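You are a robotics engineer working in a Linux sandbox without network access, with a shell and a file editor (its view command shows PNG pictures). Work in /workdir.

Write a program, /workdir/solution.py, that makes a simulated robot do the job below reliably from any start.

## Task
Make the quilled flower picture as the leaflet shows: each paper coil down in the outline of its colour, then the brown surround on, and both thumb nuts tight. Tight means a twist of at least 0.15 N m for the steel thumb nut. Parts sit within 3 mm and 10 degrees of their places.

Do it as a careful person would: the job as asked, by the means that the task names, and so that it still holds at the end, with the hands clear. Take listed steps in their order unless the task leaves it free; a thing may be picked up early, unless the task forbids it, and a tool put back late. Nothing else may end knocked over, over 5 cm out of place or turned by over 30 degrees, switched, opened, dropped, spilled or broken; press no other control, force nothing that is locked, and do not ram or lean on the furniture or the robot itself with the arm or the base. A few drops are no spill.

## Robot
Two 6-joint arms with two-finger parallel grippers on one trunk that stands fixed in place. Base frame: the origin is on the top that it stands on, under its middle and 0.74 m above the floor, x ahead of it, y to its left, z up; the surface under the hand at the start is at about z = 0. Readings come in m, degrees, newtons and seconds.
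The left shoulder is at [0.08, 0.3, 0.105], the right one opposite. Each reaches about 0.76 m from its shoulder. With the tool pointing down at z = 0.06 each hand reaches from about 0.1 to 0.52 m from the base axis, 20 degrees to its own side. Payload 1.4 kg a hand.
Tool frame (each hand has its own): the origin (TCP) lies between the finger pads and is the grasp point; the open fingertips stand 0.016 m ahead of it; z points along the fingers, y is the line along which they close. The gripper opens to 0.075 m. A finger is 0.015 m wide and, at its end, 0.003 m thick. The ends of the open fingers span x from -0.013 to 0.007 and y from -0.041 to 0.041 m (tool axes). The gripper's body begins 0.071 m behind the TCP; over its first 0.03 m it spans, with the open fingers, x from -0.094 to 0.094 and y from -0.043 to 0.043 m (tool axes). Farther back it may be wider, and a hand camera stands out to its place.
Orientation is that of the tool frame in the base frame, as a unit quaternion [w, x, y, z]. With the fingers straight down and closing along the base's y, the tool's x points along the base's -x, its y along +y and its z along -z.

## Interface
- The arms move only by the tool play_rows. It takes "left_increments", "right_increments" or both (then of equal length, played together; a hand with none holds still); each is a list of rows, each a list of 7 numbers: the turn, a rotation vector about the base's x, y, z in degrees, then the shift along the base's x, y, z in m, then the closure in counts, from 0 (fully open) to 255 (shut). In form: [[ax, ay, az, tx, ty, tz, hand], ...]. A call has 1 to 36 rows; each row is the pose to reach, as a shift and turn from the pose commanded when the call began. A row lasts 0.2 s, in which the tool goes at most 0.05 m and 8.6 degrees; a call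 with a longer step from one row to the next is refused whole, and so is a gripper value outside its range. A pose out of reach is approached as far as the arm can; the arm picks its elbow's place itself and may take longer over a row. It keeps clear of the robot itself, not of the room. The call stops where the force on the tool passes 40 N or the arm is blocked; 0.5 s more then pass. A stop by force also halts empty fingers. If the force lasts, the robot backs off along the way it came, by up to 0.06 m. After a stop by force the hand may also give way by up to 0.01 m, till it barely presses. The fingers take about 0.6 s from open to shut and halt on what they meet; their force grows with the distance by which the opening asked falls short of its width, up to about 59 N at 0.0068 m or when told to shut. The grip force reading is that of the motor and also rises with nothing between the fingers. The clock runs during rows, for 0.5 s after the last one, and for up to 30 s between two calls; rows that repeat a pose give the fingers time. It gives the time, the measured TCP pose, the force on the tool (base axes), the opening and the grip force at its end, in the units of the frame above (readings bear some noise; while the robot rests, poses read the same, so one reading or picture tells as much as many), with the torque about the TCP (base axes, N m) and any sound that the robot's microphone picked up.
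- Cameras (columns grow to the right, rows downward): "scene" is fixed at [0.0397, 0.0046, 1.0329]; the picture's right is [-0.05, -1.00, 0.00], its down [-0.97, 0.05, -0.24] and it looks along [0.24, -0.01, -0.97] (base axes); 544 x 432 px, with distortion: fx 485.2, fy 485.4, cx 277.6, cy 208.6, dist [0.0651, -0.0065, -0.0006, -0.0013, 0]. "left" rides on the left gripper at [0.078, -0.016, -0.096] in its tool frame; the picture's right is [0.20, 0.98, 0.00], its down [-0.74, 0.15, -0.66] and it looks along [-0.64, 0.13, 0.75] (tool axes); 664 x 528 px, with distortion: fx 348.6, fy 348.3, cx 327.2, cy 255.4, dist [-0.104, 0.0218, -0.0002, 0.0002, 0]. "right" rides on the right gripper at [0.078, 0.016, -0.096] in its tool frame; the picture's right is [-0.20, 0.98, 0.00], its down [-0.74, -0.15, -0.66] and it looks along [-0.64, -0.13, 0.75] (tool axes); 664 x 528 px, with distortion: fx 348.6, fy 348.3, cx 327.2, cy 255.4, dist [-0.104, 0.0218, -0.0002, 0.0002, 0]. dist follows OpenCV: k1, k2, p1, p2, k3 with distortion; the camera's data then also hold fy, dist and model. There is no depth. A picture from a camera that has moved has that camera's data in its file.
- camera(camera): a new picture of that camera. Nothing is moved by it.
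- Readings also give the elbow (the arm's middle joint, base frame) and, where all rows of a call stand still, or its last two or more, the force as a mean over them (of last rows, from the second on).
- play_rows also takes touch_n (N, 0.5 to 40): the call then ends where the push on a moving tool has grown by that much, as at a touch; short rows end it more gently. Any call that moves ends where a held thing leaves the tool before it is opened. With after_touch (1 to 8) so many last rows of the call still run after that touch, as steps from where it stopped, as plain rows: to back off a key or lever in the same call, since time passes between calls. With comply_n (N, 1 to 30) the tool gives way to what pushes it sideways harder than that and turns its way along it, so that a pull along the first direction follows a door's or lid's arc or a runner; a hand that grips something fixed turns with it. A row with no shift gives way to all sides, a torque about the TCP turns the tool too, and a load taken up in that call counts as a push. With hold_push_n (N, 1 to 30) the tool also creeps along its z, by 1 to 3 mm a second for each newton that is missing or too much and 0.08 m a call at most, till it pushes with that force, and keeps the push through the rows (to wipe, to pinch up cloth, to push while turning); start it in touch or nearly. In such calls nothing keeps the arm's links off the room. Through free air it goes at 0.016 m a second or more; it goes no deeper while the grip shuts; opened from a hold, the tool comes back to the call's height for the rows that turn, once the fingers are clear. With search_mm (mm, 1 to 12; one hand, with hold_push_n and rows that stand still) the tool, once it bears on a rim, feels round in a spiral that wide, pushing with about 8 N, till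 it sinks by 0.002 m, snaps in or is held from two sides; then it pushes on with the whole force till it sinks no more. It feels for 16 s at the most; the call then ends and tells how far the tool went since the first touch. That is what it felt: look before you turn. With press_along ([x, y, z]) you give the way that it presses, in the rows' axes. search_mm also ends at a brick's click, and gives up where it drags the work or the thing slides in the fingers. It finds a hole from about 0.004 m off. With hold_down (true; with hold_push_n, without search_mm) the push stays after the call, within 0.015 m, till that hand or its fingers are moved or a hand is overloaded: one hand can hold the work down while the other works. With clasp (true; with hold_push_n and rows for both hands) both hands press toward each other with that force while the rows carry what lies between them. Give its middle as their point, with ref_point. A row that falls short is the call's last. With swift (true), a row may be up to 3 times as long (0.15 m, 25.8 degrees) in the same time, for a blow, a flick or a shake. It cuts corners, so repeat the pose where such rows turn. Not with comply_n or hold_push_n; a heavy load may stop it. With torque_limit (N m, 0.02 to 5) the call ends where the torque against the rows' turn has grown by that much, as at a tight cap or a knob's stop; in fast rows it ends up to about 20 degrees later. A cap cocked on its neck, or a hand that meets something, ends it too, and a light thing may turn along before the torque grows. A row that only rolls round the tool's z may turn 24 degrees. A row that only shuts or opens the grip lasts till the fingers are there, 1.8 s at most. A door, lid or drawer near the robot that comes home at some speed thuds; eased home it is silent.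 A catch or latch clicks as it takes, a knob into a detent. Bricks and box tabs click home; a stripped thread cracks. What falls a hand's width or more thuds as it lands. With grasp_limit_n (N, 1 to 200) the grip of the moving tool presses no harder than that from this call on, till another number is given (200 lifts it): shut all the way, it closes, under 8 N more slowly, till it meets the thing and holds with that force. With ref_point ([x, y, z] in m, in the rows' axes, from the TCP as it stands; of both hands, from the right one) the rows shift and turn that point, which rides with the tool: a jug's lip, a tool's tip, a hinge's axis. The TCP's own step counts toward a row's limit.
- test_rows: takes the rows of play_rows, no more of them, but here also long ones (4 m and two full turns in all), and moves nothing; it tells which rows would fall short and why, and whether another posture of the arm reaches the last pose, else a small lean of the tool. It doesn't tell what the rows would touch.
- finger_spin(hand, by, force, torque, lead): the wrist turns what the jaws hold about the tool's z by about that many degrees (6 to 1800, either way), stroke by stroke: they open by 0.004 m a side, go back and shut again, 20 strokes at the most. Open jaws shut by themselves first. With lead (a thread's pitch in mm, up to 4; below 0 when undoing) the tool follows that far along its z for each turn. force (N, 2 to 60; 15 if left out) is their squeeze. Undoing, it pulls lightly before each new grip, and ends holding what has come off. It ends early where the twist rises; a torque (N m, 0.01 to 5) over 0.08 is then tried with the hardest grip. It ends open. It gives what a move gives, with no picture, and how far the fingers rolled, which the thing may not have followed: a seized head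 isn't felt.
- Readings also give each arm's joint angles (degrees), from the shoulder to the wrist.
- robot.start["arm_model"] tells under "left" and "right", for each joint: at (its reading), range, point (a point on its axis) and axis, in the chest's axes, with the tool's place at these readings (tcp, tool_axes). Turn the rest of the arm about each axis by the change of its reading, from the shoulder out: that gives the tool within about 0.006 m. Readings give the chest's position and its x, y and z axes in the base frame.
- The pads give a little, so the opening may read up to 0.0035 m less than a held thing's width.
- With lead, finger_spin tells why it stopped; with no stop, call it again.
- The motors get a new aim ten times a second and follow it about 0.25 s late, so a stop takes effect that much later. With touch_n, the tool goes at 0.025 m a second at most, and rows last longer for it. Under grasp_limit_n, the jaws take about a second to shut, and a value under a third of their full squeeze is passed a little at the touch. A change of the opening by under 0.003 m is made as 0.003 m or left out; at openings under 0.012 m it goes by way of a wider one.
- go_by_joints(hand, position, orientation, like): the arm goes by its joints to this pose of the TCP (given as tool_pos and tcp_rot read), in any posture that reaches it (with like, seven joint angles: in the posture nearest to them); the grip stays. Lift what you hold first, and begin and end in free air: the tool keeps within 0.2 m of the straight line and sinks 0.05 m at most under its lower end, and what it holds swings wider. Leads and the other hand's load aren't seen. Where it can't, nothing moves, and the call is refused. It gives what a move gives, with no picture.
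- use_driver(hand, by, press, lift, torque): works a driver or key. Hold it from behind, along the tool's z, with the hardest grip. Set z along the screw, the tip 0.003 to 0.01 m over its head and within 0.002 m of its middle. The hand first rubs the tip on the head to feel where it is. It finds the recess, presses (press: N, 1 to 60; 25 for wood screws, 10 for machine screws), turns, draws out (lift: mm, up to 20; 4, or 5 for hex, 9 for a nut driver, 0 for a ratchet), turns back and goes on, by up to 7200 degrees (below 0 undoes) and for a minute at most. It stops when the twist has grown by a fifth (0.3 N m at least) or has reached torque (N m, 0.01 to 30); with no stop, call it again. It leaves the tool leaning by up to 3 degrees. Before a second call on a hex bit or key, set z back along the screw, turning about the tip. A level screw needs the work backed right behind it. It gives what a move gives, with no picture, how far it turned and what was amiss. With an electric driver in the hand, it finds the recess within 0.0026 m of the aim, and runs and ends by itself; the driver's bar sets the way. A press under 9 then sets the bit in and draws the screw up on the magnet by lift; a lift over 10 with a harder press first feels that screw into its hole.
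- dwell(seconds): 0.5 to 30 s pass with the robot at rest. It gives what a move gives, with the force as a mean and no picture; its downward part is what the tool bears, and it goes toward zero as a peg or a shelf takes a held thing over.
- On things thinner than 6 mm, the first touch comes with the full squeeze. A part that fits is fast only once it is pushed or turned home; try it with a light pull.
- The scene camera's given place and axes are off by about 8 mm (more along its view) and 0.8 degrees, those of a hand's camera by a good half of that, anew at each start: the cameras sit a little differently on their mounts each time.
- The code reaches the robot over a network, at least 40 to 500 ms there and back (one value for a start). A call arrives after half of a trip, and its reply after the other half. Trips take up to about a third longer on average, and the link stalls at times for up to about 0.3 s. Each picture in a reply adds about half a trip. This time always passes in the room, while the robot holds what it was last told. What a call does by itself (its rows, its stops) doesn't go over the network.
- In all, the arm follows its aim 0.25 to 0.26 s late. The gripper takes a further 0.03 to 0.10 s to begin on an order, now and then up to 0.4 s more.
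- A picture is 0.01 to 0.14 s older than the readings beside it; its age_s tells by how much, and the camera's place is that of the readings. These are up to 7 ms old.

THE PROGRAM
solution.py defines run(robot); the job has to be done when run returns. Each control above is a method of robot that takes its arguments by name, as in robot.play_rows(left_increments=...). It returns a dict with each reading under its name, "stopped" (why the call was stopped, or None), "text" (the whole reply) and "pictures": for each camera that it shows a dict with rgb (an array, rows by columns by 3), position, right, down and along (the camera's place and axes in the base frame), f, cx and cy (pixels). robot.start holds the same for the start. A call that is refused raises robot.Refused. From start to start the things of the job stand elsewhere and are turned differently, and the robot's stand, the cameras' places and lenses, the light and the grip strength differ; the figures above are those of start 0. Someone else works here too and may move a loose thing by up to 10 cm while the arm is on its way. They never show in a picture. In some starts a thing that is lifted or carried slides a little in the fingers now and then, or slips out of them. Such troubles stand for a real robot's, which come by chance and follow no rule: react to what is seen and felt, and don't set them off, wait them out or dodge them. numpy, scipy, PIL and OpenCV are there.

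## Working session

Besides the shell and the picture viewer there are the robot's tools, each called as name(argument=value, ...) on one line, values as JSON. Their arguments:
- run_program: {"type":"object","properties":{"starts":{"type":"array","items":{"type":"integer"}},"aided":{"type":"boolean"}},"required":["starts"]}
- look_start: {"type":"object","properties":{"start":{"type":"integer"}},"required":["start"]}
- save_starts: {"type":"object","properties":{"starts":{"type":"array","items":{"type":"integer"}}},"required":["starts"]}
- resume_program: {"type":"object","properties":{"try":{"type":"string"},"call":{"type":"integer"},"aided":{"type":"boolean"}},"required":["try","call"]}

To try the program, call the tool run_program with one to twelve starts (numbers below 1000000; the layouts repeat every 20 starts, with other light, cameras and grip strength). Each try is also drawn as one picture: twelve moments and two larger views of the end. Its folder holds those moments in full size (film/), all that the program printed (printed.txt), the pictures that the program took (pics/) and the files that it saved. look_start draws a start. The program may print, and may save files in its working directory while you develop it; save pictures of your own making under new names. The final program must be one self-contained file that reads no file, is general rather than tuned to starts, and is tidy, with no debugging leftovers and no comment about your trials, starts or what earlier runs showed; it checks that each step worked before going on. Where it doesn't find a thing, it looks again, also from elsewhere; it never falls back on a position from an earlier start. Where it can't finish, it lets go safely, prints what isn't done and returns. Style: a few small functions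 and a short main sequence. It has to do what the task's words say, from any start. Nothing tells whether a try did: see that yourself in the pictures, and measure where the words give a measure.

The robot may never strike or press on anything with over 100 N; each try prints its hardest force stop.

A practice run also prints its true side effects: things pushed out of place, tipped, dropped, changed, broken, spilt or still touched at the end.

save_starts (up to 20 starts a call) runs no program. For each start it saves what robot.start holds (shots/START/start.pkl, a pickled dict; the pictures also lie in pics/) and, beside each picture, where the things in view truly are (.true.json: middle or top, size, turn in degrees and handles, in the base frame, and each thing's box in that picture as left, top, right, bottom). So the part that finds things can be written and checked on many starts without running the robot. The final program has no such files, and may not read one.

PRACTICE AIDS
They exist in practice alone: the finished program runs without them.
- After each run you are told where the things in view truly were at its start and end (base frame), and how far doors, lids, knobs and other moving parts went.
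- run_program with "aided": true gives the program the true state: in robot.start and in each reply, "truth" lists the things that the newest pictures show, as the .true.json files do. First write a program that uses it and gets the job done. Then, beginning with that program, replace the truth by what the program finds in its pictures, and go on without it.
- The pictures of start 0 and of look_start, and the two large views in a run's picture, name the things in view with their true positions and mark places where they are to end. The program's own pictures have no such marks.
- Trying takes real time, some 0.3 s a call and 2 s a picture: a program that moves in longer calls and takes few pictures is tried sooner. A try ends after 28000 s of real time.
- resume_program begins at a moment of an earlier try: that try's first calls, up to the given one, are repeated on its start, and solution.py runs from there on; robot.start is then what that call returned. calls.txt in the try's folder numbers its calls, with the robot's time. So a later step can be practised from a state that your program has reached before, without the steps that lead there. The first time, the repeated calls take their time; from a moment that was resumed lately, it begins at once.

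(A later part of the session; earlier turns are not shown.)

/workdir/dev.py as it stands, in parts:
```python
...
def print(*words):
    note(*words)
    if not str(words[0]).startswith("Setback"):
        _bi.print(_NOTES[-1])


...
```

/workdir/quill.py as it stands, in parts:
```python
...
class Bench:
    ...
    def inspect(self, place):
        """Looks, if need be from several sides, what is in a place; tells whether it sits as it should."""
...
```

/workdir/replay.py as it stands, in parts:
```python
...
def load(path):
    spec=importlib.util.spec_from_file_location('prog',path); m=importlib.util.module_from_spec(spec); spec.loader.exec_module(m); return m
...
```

run_program(starts=[2,7,9,10,11,14,15,16,17,18,19], aided=true)

```text
start 2: the program ran to its end; ended at 1508 s after 714 calls; force stops 0; side effects: none; picture: runs/019_start2/film.png
truly, at the start (base frame, m): centre coil middle [0.179, -0.087, 0.025], turned 81.0 degrees; petal coil middle [0.129, -0.168, 0.009], turned -91.0 degrees; petal coil middle [0.291, -0.196, 0.025], turned -147.0 degrees; petal coil middle [0.25, -0.071, 0.025], turned 175.0 degrees; petal coil middle [0.487, -0.208, 0.025], turned 53.0 degrees; petal coil middle [0.442, -0.298, 0.025], turned -170.0 degrees; leaf coil middle [0.408, -0.134, 0.025], turned -131.0 degrees; bud coil middle [0.211, -0.331, 0.009], turned 0.0 degrees; leaf coil middle [0.306, -0.308, 0.025], turned 45.0 degrees; bud coil middle [0.443, -0.012, 0.025], turned -120.0 degrees; picture surround middle [0.285, 0.35, 0.03], turned -90.0 degrees; steel thumb nut middle [0.351, -0.084, 0.023], turned 41.0 degrees; steel thumb nut middle [0.479, 0.19, 0.023], turned 132.0 degrees; quilling board middle [0.33, 0.085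, 0.013], turned -90.0 degrees; picture panel middle [0.285, 0.085, 0.034], turned -90.0 degrees; quilling leaflet middle [0.613, 0.1, 0.133], turned -90.0 degrees
truly, at the end (base frame, m): centre coil middle [0.305, 0.085, 0.037], turned -176.0 degrees; petal coil middle [0.347, 0.086, 0.037], turned 1.0 degrees; petal coil middle [0.319, 0.045, 0.037], turned -71.0 degrees; petal coil middle [0.273, 0.06, 0.037], turned -143.0 degrees; petal coil middle [0.271, 0.109, 0.037], turned 146.0 degrees; petal coil middle [0.318, 0.125, 0.037], turned 73.0 degrees; leaf coil middle [0.225, 0.053, 0.037], turned -69.0 degrees; bud coil middle [0.26, 0.151, 0.037], turned 49.0 degrees; leaf coil middle [0.224, 0.115, 0.037], turned 71.0 degrees; bud coil middle [0.263, 0.018, 0.037], turned -34.0 degrees; picture surround middle [0.286, 0.084, 0.034], turned -89.0 degrees; steel thumb nut middle [0.283, 0.188, 0.047], turned -80.0 degrees; steel thumb nut middle [0.288, -0.018, 0.047], turned 115.0 degrees; orange t-shirt middle [0.344, 0.657, 0.038], its own corners (two of the hem, then the upper outer ends) [[0.3, 0.672, 0.005], [0.355, 0.675, 0.005], [0.443, 0.676, 0.005], [0.299, 0.605, 0.005]], the middle of its top edge [0.374, 0.655, 0.061], 19% lying open; grey shirt tray middle [0.35, 0.665, 0.043], turned -90.0 degrees; picture panel middle [0.286, 0.085, 0.034], turned -89.0 degrees
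[577] Setback: the steel part can't be grasped
[714] The picture is finished.
[714] cpu 62 robot time 1507.8

start 7: the program ran to its end; ended at 1545 s after 954 calls; force stops 1, the hardest at 40 N; side effects: none; picture: runs/019_start7/film.png
truly, at the start (base frame, m): centre coil middle [0.176, -0.003, 0.009], turned -139.0 degrees; petal coil middle [0.27, -0.065, 0.025], turned -50.0 degrees; petal coil middle [0.538, -0.063, 0.025], turned -38.0 degrees; petal coil middle [0.28, 0.008, 0.025], turned 48.0 degrees; petal coil middle [0.48, -0.043, 0.025], turned 77.0 degrees; petal coil middle [0.328, -0.133, 0.025], turned -92.0 degrees; leaf coil middle [0.393, -0.033, 0.025], turned 170.0 degrees; bud coil middle [0.206, -0.105, 0.009], turned 90.0 degrees; leaf coil middle [0.488, -0.158, 0.025], turned -95.0 degrees; bud coil middle [0.494, 0.077, 0.025], turned 118.0 degrees; picture surround middle [0.335, 0.45, 0.03], turned -90.0 degrees; steel thumb nut middle [0.525, 0.024, 0.023], turned -68.0 degrees; steel thumb nut middle [0.54, 0.24, 0.023], turned 113.0 degrees; quilling board middle [0.38, 0.185, 0.013], turned -90.0 degrees; picture panel middle [0.335, 0.185, 0.034], turned -90.0 degrees; quilling leaflet middle [0.665, 0.185, 0.133], turned -90.0 degrees
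truly, at the end (base frame, m): centre coil middle [0.356, 0.184, 0.037], turned -23.0 degrees; petal coil middle [0.397, 0.184, 0.037], turned 0.0 degrees; petal coil middle [0.368, 0.145, 0.037], turned -72.0 degrees; petal coil middle [0.322, 0.16, 0.037], turned -144.0 degrees; petal coil middle [0.322, 0.208, 0.037], turned 144.0 degrees; petal coil middle [0.368, 0.224, 0.037], turned 72.0 degrees; leaf coil middle [0.274, 0.154, 0.037], turned 110.0 degrees; bud coil middle [0.311, 0.25, 0.037], turned 84.0 degrees; leaf coil middle [0.274, 0.215, 0.037], turned -110.0 degrees; bud coil middle [0.312, 0.119, 0.037], turned 88.0 degrees; picture surround middle [0.335, 0.185, 0.034], turned -90.0 degrees; steel thumb nut middle [0.336, 0.287, 0.047], turned -27.0 degrees; steel thumb nut middle [0.336, 0.081, 0.047], turned 90.0 degrees; picture panel middle [0.336, 0.184, 0.034], turned -90.0 degrees; orange t-shirt middle [0.394, 0.757, 0.038], its own corners (two of the hem, then the upper outer ends) [[0.35, 0.772, 0.005], [0.405, 0.775, 0.005], [0.493, 0.776, 0.005], [0.349, 0.705, 0.005]], the middle of its top edge [0.424, 0.755, 0.061], 19% lying open; quilling board middle [0.38, 0.185, 0.013], turned -90.0 degrees
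[466] Setback: the surround keeps catching
[561] Setback: the surround is not where it was
[620] Setback: the left arm stopped: stopped in row 4 (left hand): the force on the tool passed its limit at 4
[954] The picture is finished.
[954] cpu 73 robot time 1544.9

start 9: the program ran to its end; ended at 1674 s after 1217 calls; force stops 0; side effects: none; picture: runs/019_start9/film.png
truly, at the start (base frame, m): centre coil middle [0.144, 0.064, 0.009], turned -58.0 degrees; petal coil middle [0.146, -0.21, 0.011], turned 113.0 degrees; petal coil middle [0.331, -0.29, 0.025], turned 16.0 degrees; petal coil middle [0.268, -0.062, 0.025], turned 19.0 degrees; petal coil middle [0.421, -0.294, 0.025], turned -27.0 degrees; petal coil middle [0.443, -0.183, 0.025], turned 117.0 degrees; leaf coil middle [0.336, -0.11, 0.025], turned 159.0 degrees; bud coil middle [0.181, -0.285, 0.025], turned 102.0 degrees; leaf coil middle [0.305, -0.202, 0.025], turned 160.0 degrees; bud coil middle [0.459, 0.002, 0.025], turned 139.0 degrees; picture surround middle [0.285, 0.35, 0.03], turned -90.0 degrees; steel thumb nut middle [0.444, 0.051, 0.023], turned 88.0 degrees; steel thumb nut middle [0.439, -0.089, 0.023], turned -90.0 degrees; quilling board middle [0.33, 0.085, 0.013], turned -90.0 degrees; picture panel middle [0.285, 0.085, 0.034], turned -90.0 degrees; quilling leaflet middle [0.627, 0.087, 0.133], turned -90.0 degrees
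truly, at the end (base frame, m): centre coil middle [0.306, 0.084, 0.037], turned 51.0 degrees; petal coil middle [0.347, 0.084, 0.037], turned 0.0 degrees; petal coil middle [0.319, 0.045, 0.037], turned -72.0 degrees; petal coil middle [0.272, 0.06, 0.037], turned -144.0 degrees; petal coil middle [0.272, 0.108, 0.037], turned 144.0 degrees; petal coil middle [0.318, 0.123, 0.037], turned 71.0 degrees; leaf coil middle [0.225, 0.053, 0.037], turned -70.0 degrees; bud coil middle [0.261, 0.15, 0.037], turned -163.0 degrees; leaf coil middle [0.224, 0.115, 0.037], turned -110.0 degrees; bud coil middle [0.262, 0.018, 0.037], turned -4.0 degrees; picture surround middle [0.286, 0.084, 0.034], turned -90.0 degrees; steel thumb nut middle [0.285, 0.187, 0.047], turned -47.0 degrees; steel thumb nut middle [0.286, -0.019, 0.047], turned 156.0 degrees; orange t-shirt middle [0.344, 0.657, 0.038], its own corners (two of the hem, then the upper outer ends) [[0.3, 0.672, 0.005], [0.355, 0.675, 0.005], [0.443, 0.676, 0.005], [0.299, 0.605, 0.005]], the middle of its top edge [0.374, 0.655, 0.061], 19% lying open; grey shirt tray middle [0.35, 0.665, 0.043], turned -90.0 degrees; picture panel middle [0.286, 0.084, 0.034], turned -90.0 degrees
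[680] Setback: the surround is not where it was
[701] Setback: the surround has slid in the fingers
[1217] The picture is finished.
[1217] cpu 90 robot time 1674.0

start 10: the program ran to its end; ended at 1044 s after 588 calls; force stops 0; side effects: none; picture: runs/019_start10/film.png
truly, at the start (base frame, m): centre coil middle [0.175, -0.109, 0.009], turned 175.0 degrees; petal coil middle [0.232, -0.33, 0.025], turned -95.0 degrees; petal coil middle [0.441, -0.197, 0.025], turned -177.0 degrees; petal coil middle [0.261, -0.16, 0.025], turned -41.0 degrees; petal coil middle [0.523, -0.233, 0.025], turned -56.0 degrees; petal coil middle [0.518, -0.292, 0.025], turned 51.0 degrees; leaf coil middle [0.42, -0.14, 0.025], turned -20.0 degrees; bud coil middle [0.183, -0.297, 0.009], turned -104.0 degrees; leaf coil middle [0.331, -0.219, 0.025], turned -106.0 degrees; bud coil middle [0.522, -0.162, 0.025], turned -117.0 degrees; picture surround middle [0.335, 0.3, 0.03], turned -90.0 degrees; steel thumb nut middle [0.52, -0.086, 0.023], turned 60.0 degrees; steel thumb nut middle [0.477, 0.187, 0.023], turned 125.0 degrees; quilling board middle [0.38, 0.035, 0.013], turned -90.0 degrees; picture panel middle [0.335, 0.035, 0.034], turned -90.0 degrees; orange t-shirt middle [0.394, 0.607, 0.038], its own corners (two of the hem, then the upper outer ends) [[0.35, 0.622, 0.005], [0.405, 0.625, 0.005], [0.493, 0.626, 0.005], [0.349, 0.555, 0.005]], the middle of its top edge [0.424, 0.605, 0.061], 19% lying open
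truly, at the end (base frame, m): centre coil middle [0.356, 0.034, 0.037], turned -113.0 degrees; petal coil middle [0.397, 0.034, 0.037], turned -1.0 degrees; petal coil middle [0.368, -0.005, 0.037], turned -72.0 degrees; petal coil middle [0.322, 0.01, 0.037], turned -144.0 degrees; petal coil middle [0.322, 0.059, 0.037], turned 143.0 degrees; petal coil middle [0.369, 0.073, 0.037], turned 71.0 degrees; leaf coil middle [0.274, 0.005, 0.037], turned 109.0 degrees; bud coil middle [0.312, 0.1, 0.037], turned 114.0 degrees; leaf coil middle [0.275, 0.066, 0.037], turned -111.0 degrees; bud coil middle [0.311, -0.031, 0.037], turned 169.0 degrees; picture surround middle [0.335, 0.034, 0.034], turned -91.0 degrees; steel thumb nut middle [0.334, -0.068, 0.047], turned 13.0 degrees; steel thumb nut middle [0.337, 0.138, 0.047], turned 10.0 degrees; orange t-shirt middle [0.394, 0.607, 0.038], its own corners (two of the hem, then the upper outer ends) [[0.35, 0.622, 0.005], [0.405, 0.625, 0.005], [0.493, 0.626, 0.005], [0.349, 0.555, 0.005]], the middle of its top edge [0.424, 0.605, 0.061], 19% lying open; grey shirt tray middle [0.4, 0.615, 0.043], turned -90.0 degrees
[25] Setback: the yellow part is not where it was
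[588] The picture is finished.
[588] cpu 44 robot time 1043.9

start 11: the program ran to its end; ended at 1225 s after 696 calls; force stops 0; side effects: none; picture: runs/019_start11/film.png
truly, at the start (base frame, m): centre coil middle [0.167, -0.076, 0.009], turned -112.0 degrees; petal coil middle [0.266, -0.291, 0.025], turned -114.0 degrees; petal coil middle [0.33, -0.283, 0.025], turned 132.0 degrees; petal coil middle [0.304, -0.101, 0.025], turned -38.0 degrees; petal coil middle [0.53, -0.19, 0.025], turned -6.0 degrees; petal coil middle [0.505, -0.244, 0.025], turned 0.0 degrees; leaf coil middle [0.506, -0.005, 0.025], turned 177.0 degrees; bud coil middle [0.195, -0.206, 0.009], turned 89.0 degrees; leaf coil middle [0.358, -0.197, 0.025], turned -59.0 degrees; bud coil middle [0.527, 0.037, 0.025], turned -137.0 degrees; picture surround middle [0.335, 0.35, 0.03], turned -90.0 degrees; steel thumb nut middle [0.479, 0.096, 0.023], turned 85.0 degrees; steel thumb nut middle [0.506, 0.242, 0.023], turned -32.0 degrees; quilling board middle [0.38, 0.085, 0.013], turned -90.0 degrees; picture panel middle [0.335, 0.085, 0.034], turned -90.0 degrees; quilling leaflet middle [0.671, 0.048, 0.133], turned -89.0 degrees
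truly, at the end (base frame, m): centre coil middle [0.354, 0.086, 0.037], turned -35.0 degrees; petal coil middle [0.396, 0.085, 0.037], turned -1.0 degrees; petal coil middle [0.367, 0.046, 0.037], turned -72.0 degrees; petal coil middle [0.32, 0.062, 0.037], turned -145.0 degrees; petal coil middle [0.321, 0.11, 0.037], turned 143.0 degrees; petal coil middle [0.368, 0.124, 0.037], turned 71.0 degrees; leaf coil middle [0.273, 0.056, 0.037], turned -71.0 degrees; bud coil middle [0.311, 0.152, 0.037], turned 140.0 degrees; leaf coil middle [0.274, 0.118, 0.037], turned -110.0 degrees; bud coil middle [0.31, 0.02, 0.037], turned -173.0 degrees; picture surround middle [0.335, 0.085, 0.034], turned -91.0 degrees; steel thumb nut middle [0.336, 0.189, 0.047], turned -52.0 degrees; steel thumb nut middle [0.333, -0.017, 0.047], turned 94.0 degrees; orange t-shirt middle [0.394, 0.657, 0.038], its own corners (two of the hem, then the upper outer ends) [[0.35, 0.672, 0.005], [0.405, 0.675, 0.005], [0.493, 0.676, 0.005], [0.349, 0.605, 0.005]], the middle of its top edge [0.424, 0.655, 0.061], 19% lying open; grey shirt tray middle [0.4, 0.665, 0.043], turned -90.0 degrees
[118] Setback: the blue part is not where it was
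[420] Setback: the left arm stopped: stopped in row 6 (left hand): the held thing left the tool; the commanded
[696] The picture is finished.
[696] cpu 58 robot time 1225.1

start 14: the program ran to its end; ended at 1127 s after 631 calls; force stops 0; side effects: none; picture: runs/019_start14/film.png
truly, at the start (base frame, m): centre coil middle [0.202, -0.065, 0.009], turned -136.0 degrees; petal coil middle [0.224, -0.142, 0.025], turned -81.0 degrees; petal coil middle [0.34, -0.185, 0.025], turned 10.0 degrees; petal coil middle [0.352, -0.055, 0.025], turned 134.0 degrees; petal coil middle [0.389, -0.245, 0.025], turned 46.0 degrees; petal coil middle [0.496, -0.121, 0.025], turned 9.0 degrees; leaf coil middle [0.487, -0.063, 0.025], turned -18.0 degrees; bud coil middle [0.265, -0.19, 0.025], turned -90.0 degrees; leaf coil middle [0.514, -0.217, 0.025], turned -54.0 degrees; bud coil middle [0.542, -0.063, 0.025], turned -10.0 degrees; picture surround middle [0.335, 0.4, 0.03], turned -90.0 degrees; steel thumb nut middle [0.513, 0.173, 0.023], turned -176.0 degrees; steel thumb nut middle [0.493, 0.013, 0.023], turned -35.0 degrees; quilling board middle [0.38, 0.135, 0.013], turned -90.0 degrees; picture panel middle [0.335, 0.135, 0.034], turned -90.0 degrees; quilling leaflet middle [0.672, 0.12, 0.133], turned -91.0 degrees
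truly, at the end (base frame, m): centre coil middle [0.356, 0.136, 0.037], turned 11.0 degrees; petal coil middle [0.397, 0.136, 0.037], turned 1.0 degrees; petal coil middle [0.369, 0.097, 0.037], turned -71.0 degrees; petal coil middle [0.323, 0.111, 0.037], turned -143.0 degrees; petal coil middle [0.322, 0.16, 0.037], turned 145.0 degrees; petal coil middle [0.368, 0.175, 0.037], turned 73.0 degrees; leaf coil middle [0.275, 0.105, 0.037], turned 110.0 degrees; bud coil middle [0.312, 0.07, 0.037], turned 33.0 degrees; leaf coil middle [0.274, 0.166, 0.037], turned 71.0 degrees; bud coil middle [0.311, 0.201, 0.037], turned -38.0 degrees; picture surround middle [0.336, 0.135, 0.034], turned -89.0 degrees; steel thumb nut middle [0.335, 0.239, 0.047], turned -75.0 degrees; steel thumb nut middle [0.337, 0.033, 0.047], turned -58.0 degrees; orange t-shirt middle [0.394, 0.707, 0.038], its own corners (two of the hem, then the upper outer ends) [[0.35, 0.722, 0.005], [0.405, 0.725, 0.005], [0.493, 0.726, 0.005], [0.349, 0.655, 0.005]], the middle of its top edge [0.424, 0.705, 0.061], 19% lying open; grey shirt tray middle [0.4, 0.715, 0.043], turned -90.0 degrees; picture panel middle [0.336, 0.136, 0.034], turned -89.0 degrees
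[631] The picture is finished.
[631] cpu 52 robot time 1126.8

start 15: the program ran to its end; ended at 1571 s after 755 calls; force stops 0; side effects: none; picture: runs/019_start15/film.png
truly, at the start (base frame, m): centre coil middle [0.354, -0.034, 0.025], turned 177.0 degrees; petal coil middle [0.183, -0.153, 0.009], turned -119.0 degrees; petal coil middle [0.509, -0.159, 0.025], turned -157.0 degrees; petal coil middle [0.202, -0.047, 0.009], turned 114.0 degrees; petal coil middle [0.409, -0.176, 0.025], turned 49.0 degrees; petal coil middle [0.438, -0.249, 0.025], turned -162.0 degrees; leaf coil middle [0.483, 0.135, 0.025], turned 148.0 degrees; bud coil middle [0.224, -0.282, 0.009], turned -1.0 degrees; leaf coil middle [0.498, -0.215, 0.025], turned 71.0 degrees; bud coil middle [0.499, -0.048, 0.025], turned 108.0 degrees; picture surround middle [0.335, 0.4, 0.03], turned -90.0 degrees; steel thumb nut middle [0.48, 0.288, 0.023], turned 71.0 degrees; steel thumb nut middle [0.511, 0.047, 0.023], turned 78.0 degrees; quilling board middle [0.38, 0.135, 0.013], turned -90.0 degrees; picture panel middle [0.335, 0.135, 0.034], turned -90.0 degrees; quilling leaflet middle [0.666, 0.108, 0.133], turned -92.0 degrees
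truly, at the end (base frame, m): centre coil middle [0.356, 0.136, 0.037], turned 80.0 degrees; petal coil middle [0.397, 0.136, 0.037], turned 0.0 degrees; petal coil middle [0.368, 0.096, 0.037], turned -70.0 degrees; petal coil middle [0.323, 0.112, 0.037], turned -144.0 degrees; petal coil middle [0.322, 0.16, 0.037], turned 145.0 degrees; petal coil middle [0.368, 0.176, 0.037], turned 72.0 degrees; leaf coil middle [0.274, 0.105, 0.037], turned 109.0 degrees; bud coil middle [0.311, 0.202, 0.037], turned 176.0 degrees; leaf coil middle [0.274, 0.166, 0.037], turned 70.0 degrees; bud coil middle [0.312, 0.07, 0.037], turned 123.0 degrees; picture surround middle [0.336, 0.135, 0.034], turned -90.0 degrees; steel thumb nut middle [0.335, 0.239, 0.047], turned -7.0 degrees; steel thumb nut middle [0.336, 0.033, 0.047], turned 20.0 degrees; orange t-shirt middle [0.394, 0.707, 0.038], its own corners (two of the hem, then the upper outer ends) [[0.35, 0.722, 0.005], [0.405, 0.725, 0.005], [0.493, 0.726, 0.005], [0.349, 0.655, 0.005]], the middle of its top edge [0.424, 0.705, 0.061], 19% lying open; grey shirt tray middle [0.4, 0.715, 0.043], turned -90.0 degrees; picture panel middle [0.336, 0.136, 0.034], turned -90.0 degrees
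[503] Setback: keeps catching
[755] The picture is finished.
[755] cpu 66 robot time 1570.3

start 16: the program ran to its end; ended at 1303 s after 634 calls; force stops 0; side effects: none; picture: runs/019_start16/film.png
truly, at the start (base frame, m): centre coil middle [0.293, -0.145, 0.025], turned 151.0 degrees; petal coil middle [0.18, -0.213, 0.009], turned -83.0 degrees; petal coil middle [0.358, -0.231, 0.025], turned 126.0 degrees; petal coil middle [0.177, -0.125, 0.009], turned 169.0 degrees; petal coil middle [0.347, -0.337, 0.025], turned -89.0 degrees; petal coil middle [0.431, -0.31, 0.025], turned 6.0 degrees; leaf coil middle [0.508, 0.121, 0.025], turned -23.0 degrees; bud coil middle [0.185, -0.275, 0.009], turned 90.0 degrees; leaf coil middle [0.54, -0.277, 0.025], turned -46.0 degrees; bud coil middle [0.533, -0.134, 0.025], turned -36.0 degrees; picture surround middle [0.335, 0.3, 0.03], turned -90.0 degrees; steel thumb nut middle [0.539, -0.064, 0.023], turned -115.0 degrees; steel thumb nut middle [0.465, 0.178, 0.023], turned 90.0 degrees; quilling board middle [0.38, 0.035, 0.013], turned -90.0 degrees; picture panel middle [0.335, 0.035, 0.034], turned -90.0 degrees; orange t-shirt middle [0.394, 0.607, 0.038], its own corners (two of the hem, then the upper outer ends) [[0.35, 0.622, 0.005], [0.405, 0.625, 0.005], [0.493, 0.626, 0.005], [0.349, 0.555, 0.005]], the middle of its top edge [0.424, 0.605, 0.061], 19% lying open
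truly, at the end (base frame, m): centre coil middle [0.355, 0.035, 0.037], turned -117.0 degrees; petal coil middle [0.396, 0.034, 0.037], turned -2.0 degrees; petal coil middle [0.367, -0.004, 0.037], turned -72.0 degrees; petal coil middle [0.32, 0.011, 0.037], turned -145.0 degrees; petal coil middle [0.321, 0.06, 0.037], turned 143.0 degrees; petal coil middle [0.369, 0.074, 0.037], turned 71.0 degrees; leaf coil middle [0.273, 0.006, 0.037], turned -71.0 degrees; bud coil middle [0.312, 0.102, 0.037], turned -65.0 degrees; leaf coil middle [0.274, 0.068, 0.037], turned 69.0 degrees; bud coil middle [0.309, -0.03, 0.037], turned -4.0 degrees; picture surround middle [0.335, 0.035, 0.034], turned -91.0 degrees; steel thumb nut middle [0.332, -0.068, 0.047], turned -107.0 degrees; steel thumb nut middle [0.337, 0.138, 0.047], turned -30.0 degrees; orange t-shirt middle [0.394, 0.607, 0.038], its own corners (two of the hem, then the upper outer ends) [[0.35, 0.622, 0.005], [0.405, 0.625, 0.005], [0.493, 0.626, 0.005], [0.349, 0.555, 0.005]], the middle of its top edge [0.424, 0.605, 0.061], 19% lying open; grey shirt tray middle [0.4, 0.615, 0.043], turned -90.0 degrees
[634] The picture is finished.
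[634] cpu 50 robot time 1303.1

start 17: the program ran to its end; ended at 1290 s after 849 calls; force stops 0; side effects: none; picture: runs/019_start17/film.png
truly, at the start (base frame, m): centre coil middle [0.237, -0.156, 0.025], turned -123.0 degrees; petal coil middle [0.237, -0.209, 0.025], turned -58.0 degrees; petal coil middle [0.505, -0.294, 0.025], turned -47.0 degrees; petal coil middle [0.34, -0.14, 0.025], turned 70.0 degrees; petal coil middle [0.425, -0.284, 0.025], turned -4.0 degrees; petal coil middle [0.34, -0.21, 0.025], turned 170.0 degrees; leaf coil middle [0.476, 0.149, 0.025], turned -101.0 degrees; bud coil middle [0.23, -0.261, 0.025], turned 173.0 degrees; leaf coil middle [0.508, -0.24, 0.025], turned -6.0 degrees; bud coil middle [0.489, -0.071, 0.025], turned 43.0 degrees; picture surround middle [0.335, 0.3, 0.03], turned -90.0 degrees; steel thumb nut middle [0.502, 0.049, 0.023], turned 88.0 degrees; steel thumb nut middle [0.514, -0.138, 0.023], turned -45.0 degrees; quilling board middle [0.38, 0.035, 0.013], turned -90.0 degrees; picture panel middle [0.335, 0.035, 0.034], turned -90.0 degrees; orange t-shirt middle [0.394, 0.607, 0.038], its own corners (two of the hem, then the upper outer ends) [[0.35, 0.622, 0.005], [0.405, 0.625, 0.005], [0.493, 0.626, 0.005], [0.349, 0.555, 0.005]], the middle of its top edge [0.424, 0.605, 0.061], 19% lying open
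truly, at the end (base frame, m): centre coil middle [0.354, 0.034, 0.037], turned -2.0 degrees; petal coil middle [0.396, 0.033, 0.037], turned -1.0 degrees; petal coil middle [0.367, -0.005, 0.037], turned -73.0 degrees; petal coil middle [0.32, 0.011, 0.037], turned -145.0 degrees; petal coil middle [0.321, 0.059, 0.037], turned 143.0 degrees; petal coil middle [0.368, 0.073, 0.037], turned 71.0 degrees; leaf coil middle [0.273, 0.006, 0.037], turned -71.0 degrees; bud coil middle [0.312, 0.101, 0.037], turned -42.0 degrees; leaf coil middle [0.274, 0.067, 0.037], turned 69.0 degrees; bud coil middle [0.309, -0.03, 0.037], turned -145.0 degrees; picture surround middle [0.335, 0.035, 0.034], turned -92.0 degrees; steel thumb nut middle [0.337, 0.138, 0.047], turned 106.0 degrees; steel thumb nut middle [0.333, -0.068, 0.047], turned 81.0 degrees; orange t-shirt middle [0.394, 0.607, 0.038], its own corners (two of the hem, then the upper outer ends) [[0.35, 0.622, 0.005], [0.405, 0.625, 0.005], [0.493, 0.626, 0.005], [0.349, 0.555, 0.005]], the middle of its top edge [0.424, 0.605, 0.061], 19% lying open; grey shirt tray middle [0.4, 0.615, 0.043], turned -90.0 degrees
[849] The picture is finished.
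[849] cpu 62 robot time 1289.7

start 18: the program ran to its end; ended at 1402 s after 658 calls; force stops 0; side effects: none; picture: runs/019_start18/film.png
truly, at the start (base frame, m): centre coil middle [0.18, -0.067, 0.009], turned -134.0 degrees; petal coil middle [0.185, -0.125, 0.009], turned -40.0 degrees; petal coil middle [0.433, -0.245, 0.025], turned -147.0 degrees; petal coil middle [0.178, -0.02, 0.009], turned 161.0 degrees; petal coil middle [0.506, -0.211, 0.025], turned -107.0 degrees; petal coil middle [0.431, -0.161, 0.025], turned 3.0 degrees; leaf coil middle [0.374, -0.003, 0.025], turned -2.0 degrees; bud coil middle [0.217, -0.196, 0.025], turned -21.0 degrees; leaf coil middle [0.341, -0.257, 0.025], turned -161.0 degrees; bud coil middle [0.526, -0.072, 0.025], turned -7.0 degrees; picture surround middle [0.335, 0.4, 0.03], turned -90.0 degrees; steel thumb nut middle [0.506, -0.018, 0.023], turned -100.0 degrees; steel thumb nut middle [0.496, 0.207, 0.023], turned 97.0 degrees; quilling board middle [0.38, 0.135, 0.013], turned -90.0 degrees; picture panel middle [0.335, 0.135, 0.034], turned -90.0 degrees; quilling leaflet middle [0.666, 0.126, 0.133], turned -91.0 degrees
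truly, at the end (base frame, m): centre coil middle [0.356, 0.135, 0.037], turned -53.0 degrees; petal coil middle [0.397, 0.135, 0.037], turned 1.0 degrees; petal coil middle [0.369, 0.096, 0.037], turned -71.0 degrees; petal coil middle [0.322, 0.11, 0.037], turned -143.0 degrees; petal coil middle [0.322, 0.159, 0.037], turned 144.0 degrees; petal coil middle [0.368, 0.175, 0.037], turned 73.0 degrees; leaf coil middle [0.275, 0.103, 0.037], turned -70.0 degrees; bud coil middle [0.311, 0.2, 0.037], turned -87.0 degrees; leaf coil middle [0.275, 0.165, 0.037], turned -110.0 degrees; bud coil middle [0.312, 0.068, 0.037], turned 20.0 degrees; picture surround middle [0.336, 0.134, 0.034], turned -89.0 degrees; steel thumb nut middle [0.337, 0.032, 0.047], turned -104.0 degrees; steel thumb nut middle [0.335, 0.238, 0.047], turned -14.0 degrees; orange t-shirt middle [0.394, 0.707, 0.038], its own corners (two of the hem, then the upper outer ends) [[0.35, 0.722, 0.005], [0.405, 0.725, 0.005], [0.493, 0.726, 0.005], [0.349, 0.655, 0.005]], the middle of its top edge [0.424, 0.705, 0.061], 19% lying open; grey shirt tray middle [0.4, 0.715, 0.043], turned -90.0 degrees; picture panel middle [0.336, 0.135, 0.034], turned -89.0 degrees
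[658] The picture is finished.
[658] cpu 56 robot time 1402.1

start 19: the program ran to its end; ended at 1290 s after 716 calls; force stops 0; side effects: none; picture: runs/019_start19/film.png
truly, at the start (base frame, m): centre coil middle [0.182, -0.175, 0.009], turned 140.0 degrees; petal coil middle [0.197, -0.394, 0.011], turned -115.0 degrees; petal coil middle [0.379, -0.392, 0.025], turned -50.0 degrees; petal coil middle [0.346, -0.218, 0.025], turned 156.0 degrees; petal coil middle [0.453, -0.322, 0.025], turned -123.0 degrees; petal coil middle [0.581, -0.313, 0.009], turned -78.0 degrees; leaf coil middle [0.517, 0.065, 0.025], turned 126.0 degrees; bud coil middle [0.2, -0.291, 0.009], turned -30.0 degrees; leaf coil middle [0.457, -0.404, 0.025], turned -13.0 degrees; bud coil middle [0.54, -0.138, 0.025], turned 91.0 degrees; picture surround middle [0.335, 0.25, 0.03], turned -90.0 degrees; steel thumb nut middle [0.484, -0.128, 0.023], turned -127.0 degrees; steel thumb nut middle [0.529, -0.237, 0.023], turned -21.0 degrees; orange t-shirt middle [0.394, 0.557, 0.038], its own corners (two of the hem, then the upper outer ends) [[0.35, 0.572, 0.005], [0.405, 0.575, 0.005], [0.493, 0.576, 0.005], [0.349, 0.505, 0.005]], the middle of its top edge [0.424, 0.555, 0.061], 19% lying open; grey shirt tray middle [0.4, 0.565, 0.043], turned -90.0 degrees; picture panel middle [0.335, -0.015, 0.034], turned -90.0 degrees
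truly, at the end (base frame, m): centre coil middle [0.356, -0.015, 0.037], turned -146.0 degrees; petal coil middle [0.398, -0.016, 0.037], turned -1.0 degrees; petal coil middle [0.368, -0.055, 0.037], turned -73.0 degrees; petal coil middle [0.322, -0.039, 0.037], turned -145.0 degrees; petal coil middle [0.323, 0.01, 0.037], turned 143.0 degrees; petal coil middle [0.369, 0.023, 0.037], turned 70.0 degrees; leaf coil middle [0.274, -0.045, 0.037], turned 110.0 degrees; bud coil middle [0.313, 0.051, 0.037], turned 116.0 degrees; leaf coil middle [0.276, 0.017, 0.037], turned 69.0 degrees; bud coil middle [0.311, -0.08, 0.037], turned 120.0 degrees; picture surround middle [0.336, -0.016, 0.034], turned -91.0 degrees; steel thumb nut middle [0.337, 0.088, 0.047], turned -123.0 degrees; steel thumb nut middle [0.334, -0.118, 0.047], turned -147.0 degrees; orange t-shirt middle [0.394, 0.557, 0.038], its own corners (two of the hem, then the upper outer ends) [[0.35, 0.572, 0.005], [0.405, 0.575, 0.005], [0.493, 0.576, 0.005], [0.349, 0.505, 0.005]], the middle of its top edge [0.424, 0.555, 0.061], 19% lying open; grey shirt tray middle [0.4, 0.565, 0.043], turned -90.0 degrees
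[716] The picture is finished.
[716] cpu 56 robot time 1290.1
```

```bash
cd /workdir; for s in 7 9 17; do echo == $s; grep -vE "in hand|  off|  bar|  close|gripped|flower|turned" runs/019_start$s/notes.txt | awk -F'[][]' '$2>=290' | grep -v "inspect.*True" | cut -c1-130; done
```

```text
== 7
[294] teal right relay [-121.9 -291.8    5.8] 92 tilt 40
[311] teal left final [ -75.2 -184.8   24.5] 0 tilt 0
[348] surround 0.64 0.55 [  0.2 266.2  30.    0.    0.   -0.3]
[348] left [  0.  103.   12.7   0.    0.  180. ]
[466] Setback: the surround keeps catching
[469] surround 0.58 0.57 [ 17.8 264.1  30.    0.    0.  175.6]
[469] left [  0.  103.   12.7   0.    0.  180. ]
[556] surround 0.62 0.77 [ -2.8  -0.7  41.1  -1.8   3.7 178.9]
[559] surround 0.62 0.8 [ -3.2  -0.7  41.2  -2.2   3.6 179. ]
[559] left [ -0.  103.   12.7   0.    0.    0. ]
[561] Setback: the surround is not where it was
[565] surround 0.63 0.63 [ 4.   2.  35.3 -3.  -0.7 -1.5]
[565] left [  0.  103.   12.7   0.    0.  180. ]
[620] Setback: the left arm stopped: stopped in row 4 (left hand): the force on the tool passed its limit at 40 N (the readings ar
[623] surround 0.63 0.49 [ -5.  266.   30.    0.    0.  179.9]
[623] left [ -0.  103.   12.7   0.    0.    0. ]
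[667] surround 0.66 0.79 [-0.1  0.7 34.   0.   0.  -1.3]
[672] steel left relay [ 190.7 -161.4   23. ] 0 tilt 30
[687] steel left final [ -82.4 -180.6   23. ] 0 tilt 0
[818] steel left final [205.8  54.9  23. ] 0 tilt 10
[954] The picture is finished.
[954] cpu 73 robot time 1544.9
== 9
[303] teal left final [174.5 -82.8  24.5] 0 tilt 0
[330] teal right final [-105.  -370.8   24.5] 0 tilt 10
[373] surround 0.64 0.61 [ -0.  265.7  30.    0.    0.   -0.2]
[373] left [ -0.  103.   12.7   0.    0.    0. ]
[476] surround 0.6 0.76 [ 2.5  0.6 53.  -3.8  6.5  1.3]
[479] surround 0.66 0.71 [ 2.5 -1.2 52.3 -3.2  6.1  1.8]
[479] left [ -0.  103.   12.7   0.    0.    0. ]
[574] surround 0.63 0.63 [ 0.7 -3.5 51.1 -2.9  5.5  1.2]
[577] surround 0.67 0.7 [ 0.5 -1.2 52.5 -3.2  6.2  1.1]
[577] left [ -0.  103.   12.7   0.    0.    0. ]
[675] surround 0.66 0.52 [  8.3 -11.8  34.    0.    0.   -0.1]
[678] surround 0.72 0.53 [ 3.2 -8.6 38.8  0.6 -0.7  0.5]
[678] left [ -0.  103.   12.7   0.    0.    0. ]
[680] Setback: the surround is not where it was
[686] surround 0.62 0.51 [ 3.6  0.6 40.9  0.4  0.7  0.4]
[686] left [ -0.  103.   12.7   0.    0.    0. ]
[701] Setback: the surround has slid in the fingers
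[704] surround 0.67 0.61 [ -0.2 265.8  30.    0.    0.    0.3]
[704] left [ -0.  103.   12.7   0.    0.    0. ]
[805] surround 0.77 0.75 [-1.1  0.4 41.3  2.6  0.4  0.1]
[880] surround 0.77 0.73 [-0.5  0.7 41.1  2.4  0.6 -0. ]
[880] left [ -0.  103.   12.7   0.    0.    0. ]
[958] surround 0.63 0.73 [-0.3 -0.4 34.   0.   0.   0.1]
[963] steel left final [159.6 -33.8  23. ] 0 tilt 0
[1079] steel right final [ 154.6 -174.    23. ] 0 tilt 0
[1217] The picture is finished.
[1217] cpu 90 robot time 1674.0
== 17
[305] inspect teal False [-1.4  1.1  4.8] 1.56
[330] surround 0.64 0.67 [ -0.  265.7  30.    0.    0.   -0.2]
[330] left [ -0.  103.   12.7   0.    0.    0. ]
[444] surround 0.59 0.61 [ 0.3  0.3 42.1  0.4 -1.9  0.3]
[447] surround 0.69 0.66 [-2.2 -0.1 48.7  0.4  0.1  0.4]
[447] left [ -0.  103.   12.7   0.    0.    0. ]
[585] surround 0.58 0.67 [ 0.3 -0.5 34.   0.   0.  -0.9]
[591] steel left final [167.7  13.9  23. ] 0 tilt 10
[712] steel right final [ 179.6 -173.6   23. ] 0 tilt 0
[849] The picture is finished.
[849] cpu 62 robot time 1289.7
```

```bash
cd /workdir && for d in runs/019_*; do echo $d calls $(wc -l < $d/calls.txt) strokes $(grep -c turned $d/notes.txt) caught $(grep -c "  caught" $d/notes.txt) bar $(grep -c "  bar" $d/notes.txt) relays $(grep -c relay $d/notes.txt) badinspect $(grep -c "inspect.*False" $d/notes.txt) flowermax $(grep flower $d/notes.txt | python -c "
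import sys,re,math
print(round(max(math.hypot(*map(float,re.findall(r'-?\d+\.?\d*',l)[1:3])) for l in sys.stdin),1))"); done
```

```text
runs/019_start10 calls 588 strokes 30 caught 0 bar 15 relays 0 badinspect 0 flowermax 3.7
runs/019_start11 calls 696 strokes 30 caught 0 bar 19 relays 4 badinspect 3 flowermax 2.9
runs/019_start14 calls 631 strokes 30 caught 0 bar 12 relays 3 badinspect 0 flowermax 4.4
runs/019_start15 calls 755 strokes 30 caught 5 bar 12 relays 8 badinspect 0 flowermax 3.9
runs/019_start16 calls 634 strokes 30 caught 0 bar 29 relays 1 badinspect 0 flowermax 2.9
runs/019_start17 calls 849 strokes 30 caught 2 bar 116 relays 1 badinspect 1 flowermax 2.8
runs/019_start18 calls 658 strokes 30 caught 0 bar 23 relays 4 badinspect 0 flowermax 3.0
runs/019_start19 calls 716 strokes 29 caught 1 bar 39 relays 4 badinspect 0 flowermax 1.6
runs/019_start2 calls 714 strokes 30 caught 0 bar 17 relays 7 badinspect 0 flowermax 3.8
runs/019_start7 calls 954 strokes 31 caught 0 bar 129 relays 5 badinspect 0 flowermax 3.5
runs/019_start9 calls 1217 strokes 30 caught 0 bar 215 relays 3 badinspect 0 flowermax 2.3
```

```bash
cd /workdir && cat > t62.py <<'E'
import pickle,sys,re,numpy as np
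folder,a,b=sys.argv[1],int(sys.argv[2]),int(sys.argv[3])
L=pickle.load(open(folder+'/log.pkl','rb'))
notes={}
for l in open(folder+'/notes.txt'):
    i=int(l[1:l.index(']')]); notes.setdefault(i,[]).append(re.sub(r'\s+',' ',l[l.index(']')+1:]).strip())
pan=None
for i,(n,k,r) in enumerate(L):
    if not isinstance(r,dict): continue
    for t in r.get('truth',[]):
        if t['name']=='picture panel' and n in('camera','start'): pan=t
    if a<=i<=b and n=='camera':
        s=[t for t in r['truth'] if 'surround' in t['name']]
        tr=''
        if s:
            s=s[0]; c=np.round((np.array(s['centre'])-pan['centre'])*1000).astype(int)
            tr=f"T {c[0]},{c[1]},{round(s['centre'][2]*1000)} yaw {s['yaw']-pan['yaw']:.0f} tilt {s['tilt']} foot {round(s['foot_top_z'][0]*1000)}"
        print(i,tr,'|',' ; '.join(x[:75] for x in notes.get(i,[])))
E
python t62.py runs/019_start7 350 466 | sed -e 's/bar \([0-9.]*\) \([0-9.]*\) \[[^]]*\] \[[^]]*, \([^],]*\)\]/h\1 b\2 dyaw \3/' | cut -c1-150 | head -62
```

```text
350 T 0,265,30 yaw 0 tilt 0 foot 24 | h1.0 b0.27 dyaw 1.0
354 T 0,265,30 yaw 0 tilt 0 foot 24 | gripped [-0.2 -1. 0.1] [-0.3 -0.5 0.2]
356 T 2,264,74 yaw 0 tilt 4 foot 58 | h0.99 b0.13 dyaw 0.84
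359 T 5,1,70 yaw 1 tilt 3 foot 56 | h0.92 b0.19 dyaw 0.5
362 T 3,1,56 yaw 1 tilt 1 foot 47 | h0.96 b0.06 dyaw -3.44 ; off 64.5 [-0.6 -0.7 5.4] [-0.6 -0.7 5.4] [5.1, -2.7, 12.7]
364 T 3,0,56 yaw 1 tilt 1 foot 46 | h0.95 b0.09 dyaw -0.74 ; off 64.5 [-0.7 -0.9 5.3] [-0.7 -0.9 5.3] [4.3, 0.6, 15.1]
366 T 3,0,56 yaw 1 tilt 1 foot 47 | h0.95 b0.08 dyaw -0.14 ; off 64.5 [-1. -0.9 5.2] [-1. -0.9 5.2] [0.8, 3.2, 14.4]
368 T 3,0,56 yaw 1 tilt 1 foot 47 | h0.96 b0.08 dyaw -0.61 ; off 64.5 [-1.2 -0.9 5.1] [-1.2 -0.9 5.1] [3.5, 1.9, 18.3]
370 T 2,0,56 yaw 1 tilt 1 foot 48 | h0.95 b0.06 dyaw -0.35 ; off 56.5 [-1.4 -1.1 14.9] [-1.4 -1.1 14.9] [5.5, 1.4, 28.9]
372 T 2,0,56 yaw 1 tilt 1 foot 47 | h0.94 b0.06 dyaw -0.8 ; off 64.5 [-1.8 -0.8 4.9] [-1.8 -0.8 4.9] [3.1, 0.2, 22.8]
374 T 2,0,56 yaw 0 tilt 1 foot 47 | h0.92 b0.08 dyaw 1.37 ; off 64.5 [-2.1 -0.8 4.9] [-2.1 -0.8 4.9] [1.9, 1.0, 19.9]
376 T 2,0,56 yaw 0 tilt 1 foot 46 | h0.93 b0.06 dyaw -0.5 ; off 64.5 [-2.4 -0.9 4.9] [-2.4 -0.9 4.9] [2.4, 0.4, 17.3]
378 T 2,0,56 yaw 0 tilt 1 foot 46 | h0.92 b0.09 dyaw -0.67 ; off 64.5 [-2.5 -0.8 4.9] [-2.5 -0.8 4.9] [1.7, 0.1, 17.1]
380 T 2,0,56 yaw 0 tilt 1 foot 46 | h0.94 b0.1 dyaw 0.94 ; off 56.5 [-2.9 -1. 14.7] [-2.9 -1. 14.7] [5.2, 1.7, 30.1]
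382 T 1,0,56 yaw 0 tilt 2 foot 45 | h0.92 b0.08 dyaw -0.32 ; off 64.5 [-4.4 -0.9 4.7] [-4.4 -0.9 4.7] [0.7, 1.2, 21.2]
384 T 0,1,48 yaw 0 tilt 3 foot 35 | h0.86 b0.13 dyaw 0.65 ; off 64.5 [-7.4 -0.2 -5.2] [-7.4 -0.2 -5.2] [-4.1, 1.3, -1.3]
386 T 0,0,49 yaw 0 tilt 3 foot 37 | h0.92 b0.1 dyaw -0.24 ; off 64.5 [-7. -0.7 -3.2] [-7. -0.7 -3.2] [-1.1, 0.8, -2.8]
388 T 0,0,50 yaw 0 tilt 3 foot 37 | h0.89 b0.1 dyaw -0.04 ; off 64.5 [-7.3 -0.7 -2. ] [-7.3 -0.7 -2. ] [1.4, -1.6, 0.0]
390 T 0,1,46 yaw 0 tilt 3 foot 34 | h0.62 b0.12 dyaw 0.44 ; off 56.5 [-7.3 -0.3 3.1] [-7.3 -0.3 3.1] [1.5, -2.8, 8.1]
392 T 0,0,49 yaw 0 tilt 3 foot 35 | h0.91 b0.08 dyaw -0.51 ; off 64.5 [-4.5 -0.5 -2.9] [-4.5 -0.5 -2.9] [0.5, -3.9, -0.3]
394 T 0,0,49 yaw 0 tilt 3 foot 36 | h0.91 b0.08 dyaw 0.37 ; off 64.5 [-4.6 -0.5 -2.5] [-4.6 -0.5 -2.5] [0.5, -2.5, -0.4]
396 T 0,0,49 yaw 0 tilt 3 foot 36 | h0.9 b0.1 dyaw -0.12 ; off 64.5 [-4.7 -0.6 -2.1] [-4.7 -0.6 -2.1] [-3.3, 1.2, -2.6]
398 T 0,0,49 yaw 0 tilt 3 foot 36 | h0.91 b0.08 dyaw -0.37 ; off 64.5 [-4.7 -0.6 -2. ] [-4.7 -0.6 -2. ] [-2.6, 0.2, -2.1]
400 T 0,1,46 yaw 0 tilt 3 foot 35 | h0.61 b0.1 dyaw 0.59 ; off 56.5 [-4.9 -0.3 3. ] [-4.9 -0.3 3. ] [-3.6, 1.8, 4.9]
402 T 0,1,46 yaw 0 tilt 3 foot 35 | h0.61 b0.12 dyaw 0.04 ; off 56.25 [-9.7 -0.2 1.9] [-9.7 -0.2 1.9] [-5.8, 3.0, 4.5]
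404 T 0,1,46 yaw 0 tilt 3 foot 35 | h0.6 b0.1 dyaw 0.01 ; off 56.25 [-9.7 -0.2 1.9] [-9.7 -0.2 1.9] [-1.9, 0.2, 7.8]
406 T 0,1,46 yaw 0 tilt 3 foot 35 | h0.6 b0.08 dyaw -0.01 ; off 56.25 [-9.8 -0.2 1.9] [-9.8 -0.2 1.9] [-3.7, 0.0, 6.8]
408 T 0,1,46 yaw 0 tilt 3 foot 35 | h0.61 b0.1 dyaw 0.01 ; off 56.25 [-9.8 -0.2 1.9] [-9.8 -0.2 1.9] [-4.6, -0.2, 7.3]
410 T 0,1,46 yaw 0 tilt 4 foot 32 | h0.64 b0.12 dyaw 0.62 ; off 49.0 [-8.4 0.1 4.8] [-8.4 0.1 4.8] [1.7, -3.4, 12.7]
412 T 0,1,49 yaw 0 tilt 5 foot 31 | h0.66 b0.09 dyaw -0.02 ; off 56.25 [-8.2 -0.4 -0.5] [-8.2 -0.4 -0.5] [-4.0, 2.4, 5.9]
414 T 0,1,49 yaw 0 tilt 5 foot 32 | h0.63 b0.09 dyaw -0.03 ; off 56.25 [-8.2 -0.5 0.6] [-8.2 -0.5 0.6] [1.5, 0.0, 10.6]
416 T 0,0,50 yaw 0 tilt 5 foot 32 | h0.63 b0.09 dyaw 0.01 ; off 56.25 [-8.2 -0.6 1.3] [-8.2 -0.6 1.3] [-3.1, 3.2, 5.5]
418 T 0,0,50 yaw 0 tilt 5 foot 32 | h0.63 b0.08 dyaw -0.01 ; off 56.25 [-8.3 -0.6 1.3] [-8.3 -0.6 1.3] [-2.8, 3.0, 5.0]
420 T 0,1,46 yaw 0 tilt 4 foot 33 | h0.63 b0.09 dyaw 0.05 ; off 49.0 [-8.6 -0. 5.8] [-8.6 -0. 5.8] [-0.9, -0.4, 11.2]
422 T 0,1,49 yaw 0 tilt 5 foot 32 | h0.64 b0.09 dyaw 0.01 ; off 56.25 [-6.8 -0.5 -1.4] [-6.8 -0.5 -1.4] [-2.9, 1.9, 5.5]
424 T 0,1,49 yaw 0 tilt 5 foot 32 | h0.63 b0.09 dyaw -0.02 ; off 56.25 [-7. -0.5 -0.9] [-7. -0.5 -0.9] [1.7, 0.1, 8.9]
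426 T 0,1,49 yaw 0 tilt 4 foot 32 | h0.62 b0.09 dyaw -0.0 ; off 56.25 [-7. -0.6 -0.8] [-7. -0.6 -0.8] [1.4, 0.1, 9.6]
428 T 0,1,49 yaw -1 tilt 4 foot 32 | h0.63 b0.09 dyaw 0.02 ; off 56.25 [-6.9 -0.6 -0.8] [-6.9 -0.6 -0.8] [0.6, 0.0, 8.7]
430 T 0,1,46 yaw 0 tilt 4 foot 32 | h0.63 b0.09 dyaw 0.05 ; off 49.0 [-7.3 -0.1 4.7] [-7.3 -0.1 4.7] [1.2, -1.4, 10.8]
432 T 0,0,49 yaw -1 tilt 4 foot 32 | h0.61 b0.08 dyaw -0.04 ; off 56.25 [-9.9 -0.6 0. ] [-9.9 -0.6 0. ] [-3.7, 1.6, 5.7]
434 T 0,0,49 yaw -1 tilt 4 foot 33 | h0.6 b0.09 dyaw 0.01 ; off 56.25 [-9.9 -0.7 0.4] [-9.9 -0.7 0.4] [-2.0, 2.2, 6.0]
436 T 0,0,49 yaw -1 tilt 4 foot 33 | h0.59 b0.09 dyaw -0.0 ; off 56.25 [-9.9 -0.7 0.5] [-9.9 -0.7 0.5] [-1.8, 1.8, 6.2]
438 T 0,0,49 yaw -1 tilt 4 foot 33 | h0.58 b0.09 dyaw 0.02 ; off 56.25 [-9.8 -0.7 0.6] [-9.8 -0.7 0.6] [1.1, 0.6, 9.3]
440 T 0,1,46 yaw 0 tilt 4 foot 32 | h0.62 b0.09 dyaw -0.21 ; off 49.0 [-11. -0.1 5.5] [-11. -0.1 5.5] [1.9, -1.5, 12.3]
442 T 0,0,49 yaw -1 tilt 4 foot 32 | h0.6 b0.11 dyaw 0.17 ; off 56.25 [-5.7 -0.8 0.6] [-5.7 -0.8 0.6] [-5.1, 3.6, 4.5]
444 T 0,0,49 yaw -1 tilt 4 foot 32 | h0.59 b0.11 dyaw 0.01 ; off 56.25 [-5.7 -0.9 0.6] [-5.7 -0.9 0.6] [-3.2, 2.6, 6.0]
446 T 0,0,49 yaw -1 tilt 4 foot 32 | h0.59 b0.09 dyaw 0.0 ; off 56.25 [-5.7 -0.9 0.7] [-5.7 -0.9 0.7] [-2.9, 2.2, 6.4]
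448 T 0,0,49 yaw -1 tilt 4 foot 33 | h0.6 b0.09 dyaw -0.0 ; off 56.25 [-5.7 -0.9 0.7] [-5.7 -0.9 0.7] [-2.2, 1.1, 6.1]
450 T 0,1,45 yaw -1 tilt 3 foot 32 | h0.62 b0.08 dyaw -0.29 ; off 49.0 [-7.3 -0.3 5.4] [-7.3 -0.3 5.4] [1.8, -2.6, 11.8]
452 T 0,0,47 yaw -1 tilt 3 foot 35 | h0.6 b0.08 dyaw -0.47 ; off 56.25 [-14.3 -0.5 -1.3] [-14.3 -0.5 -1.3] [-2.8, 2.5, 7.0]
454 T 0,0,47 yaw -1 tilt 3 foot 35 | h0.59 b0.12 dyaw 0.37 ; off 56.25 [-12.6 -0.5 -0.1] [-12.6 -0.5 -0.1] [-0.8, 1.7, 9.3]
456 T 0,0,47 yaw -1 tilt 3 foot 35 | h0.58 b0.08 dyaw -0.36 ; off 56.25 [-13.8 -0.6 0.4] [-13.8 -0.6 0.4] [-3.2, 1.9, 7.3]
458 T 0,0,47 yaw -1 tilt 3 foot 35 | h0.59 b0.1 dyaw 0.29 ; off 56.25 [-12.8 -0.7 0.6] [-12.8 -0.7 0.6] [-0.9, 2.9, 7.8]
460 T 0,1,43 yaw -1 tilt 3 foot 30 | h0.58 b0.1 dyaw -0.04 ; off 49.0 [-13. 0. 4.4] [-13. 0. 4.4] [2.4, -2.7, 13.3]
```

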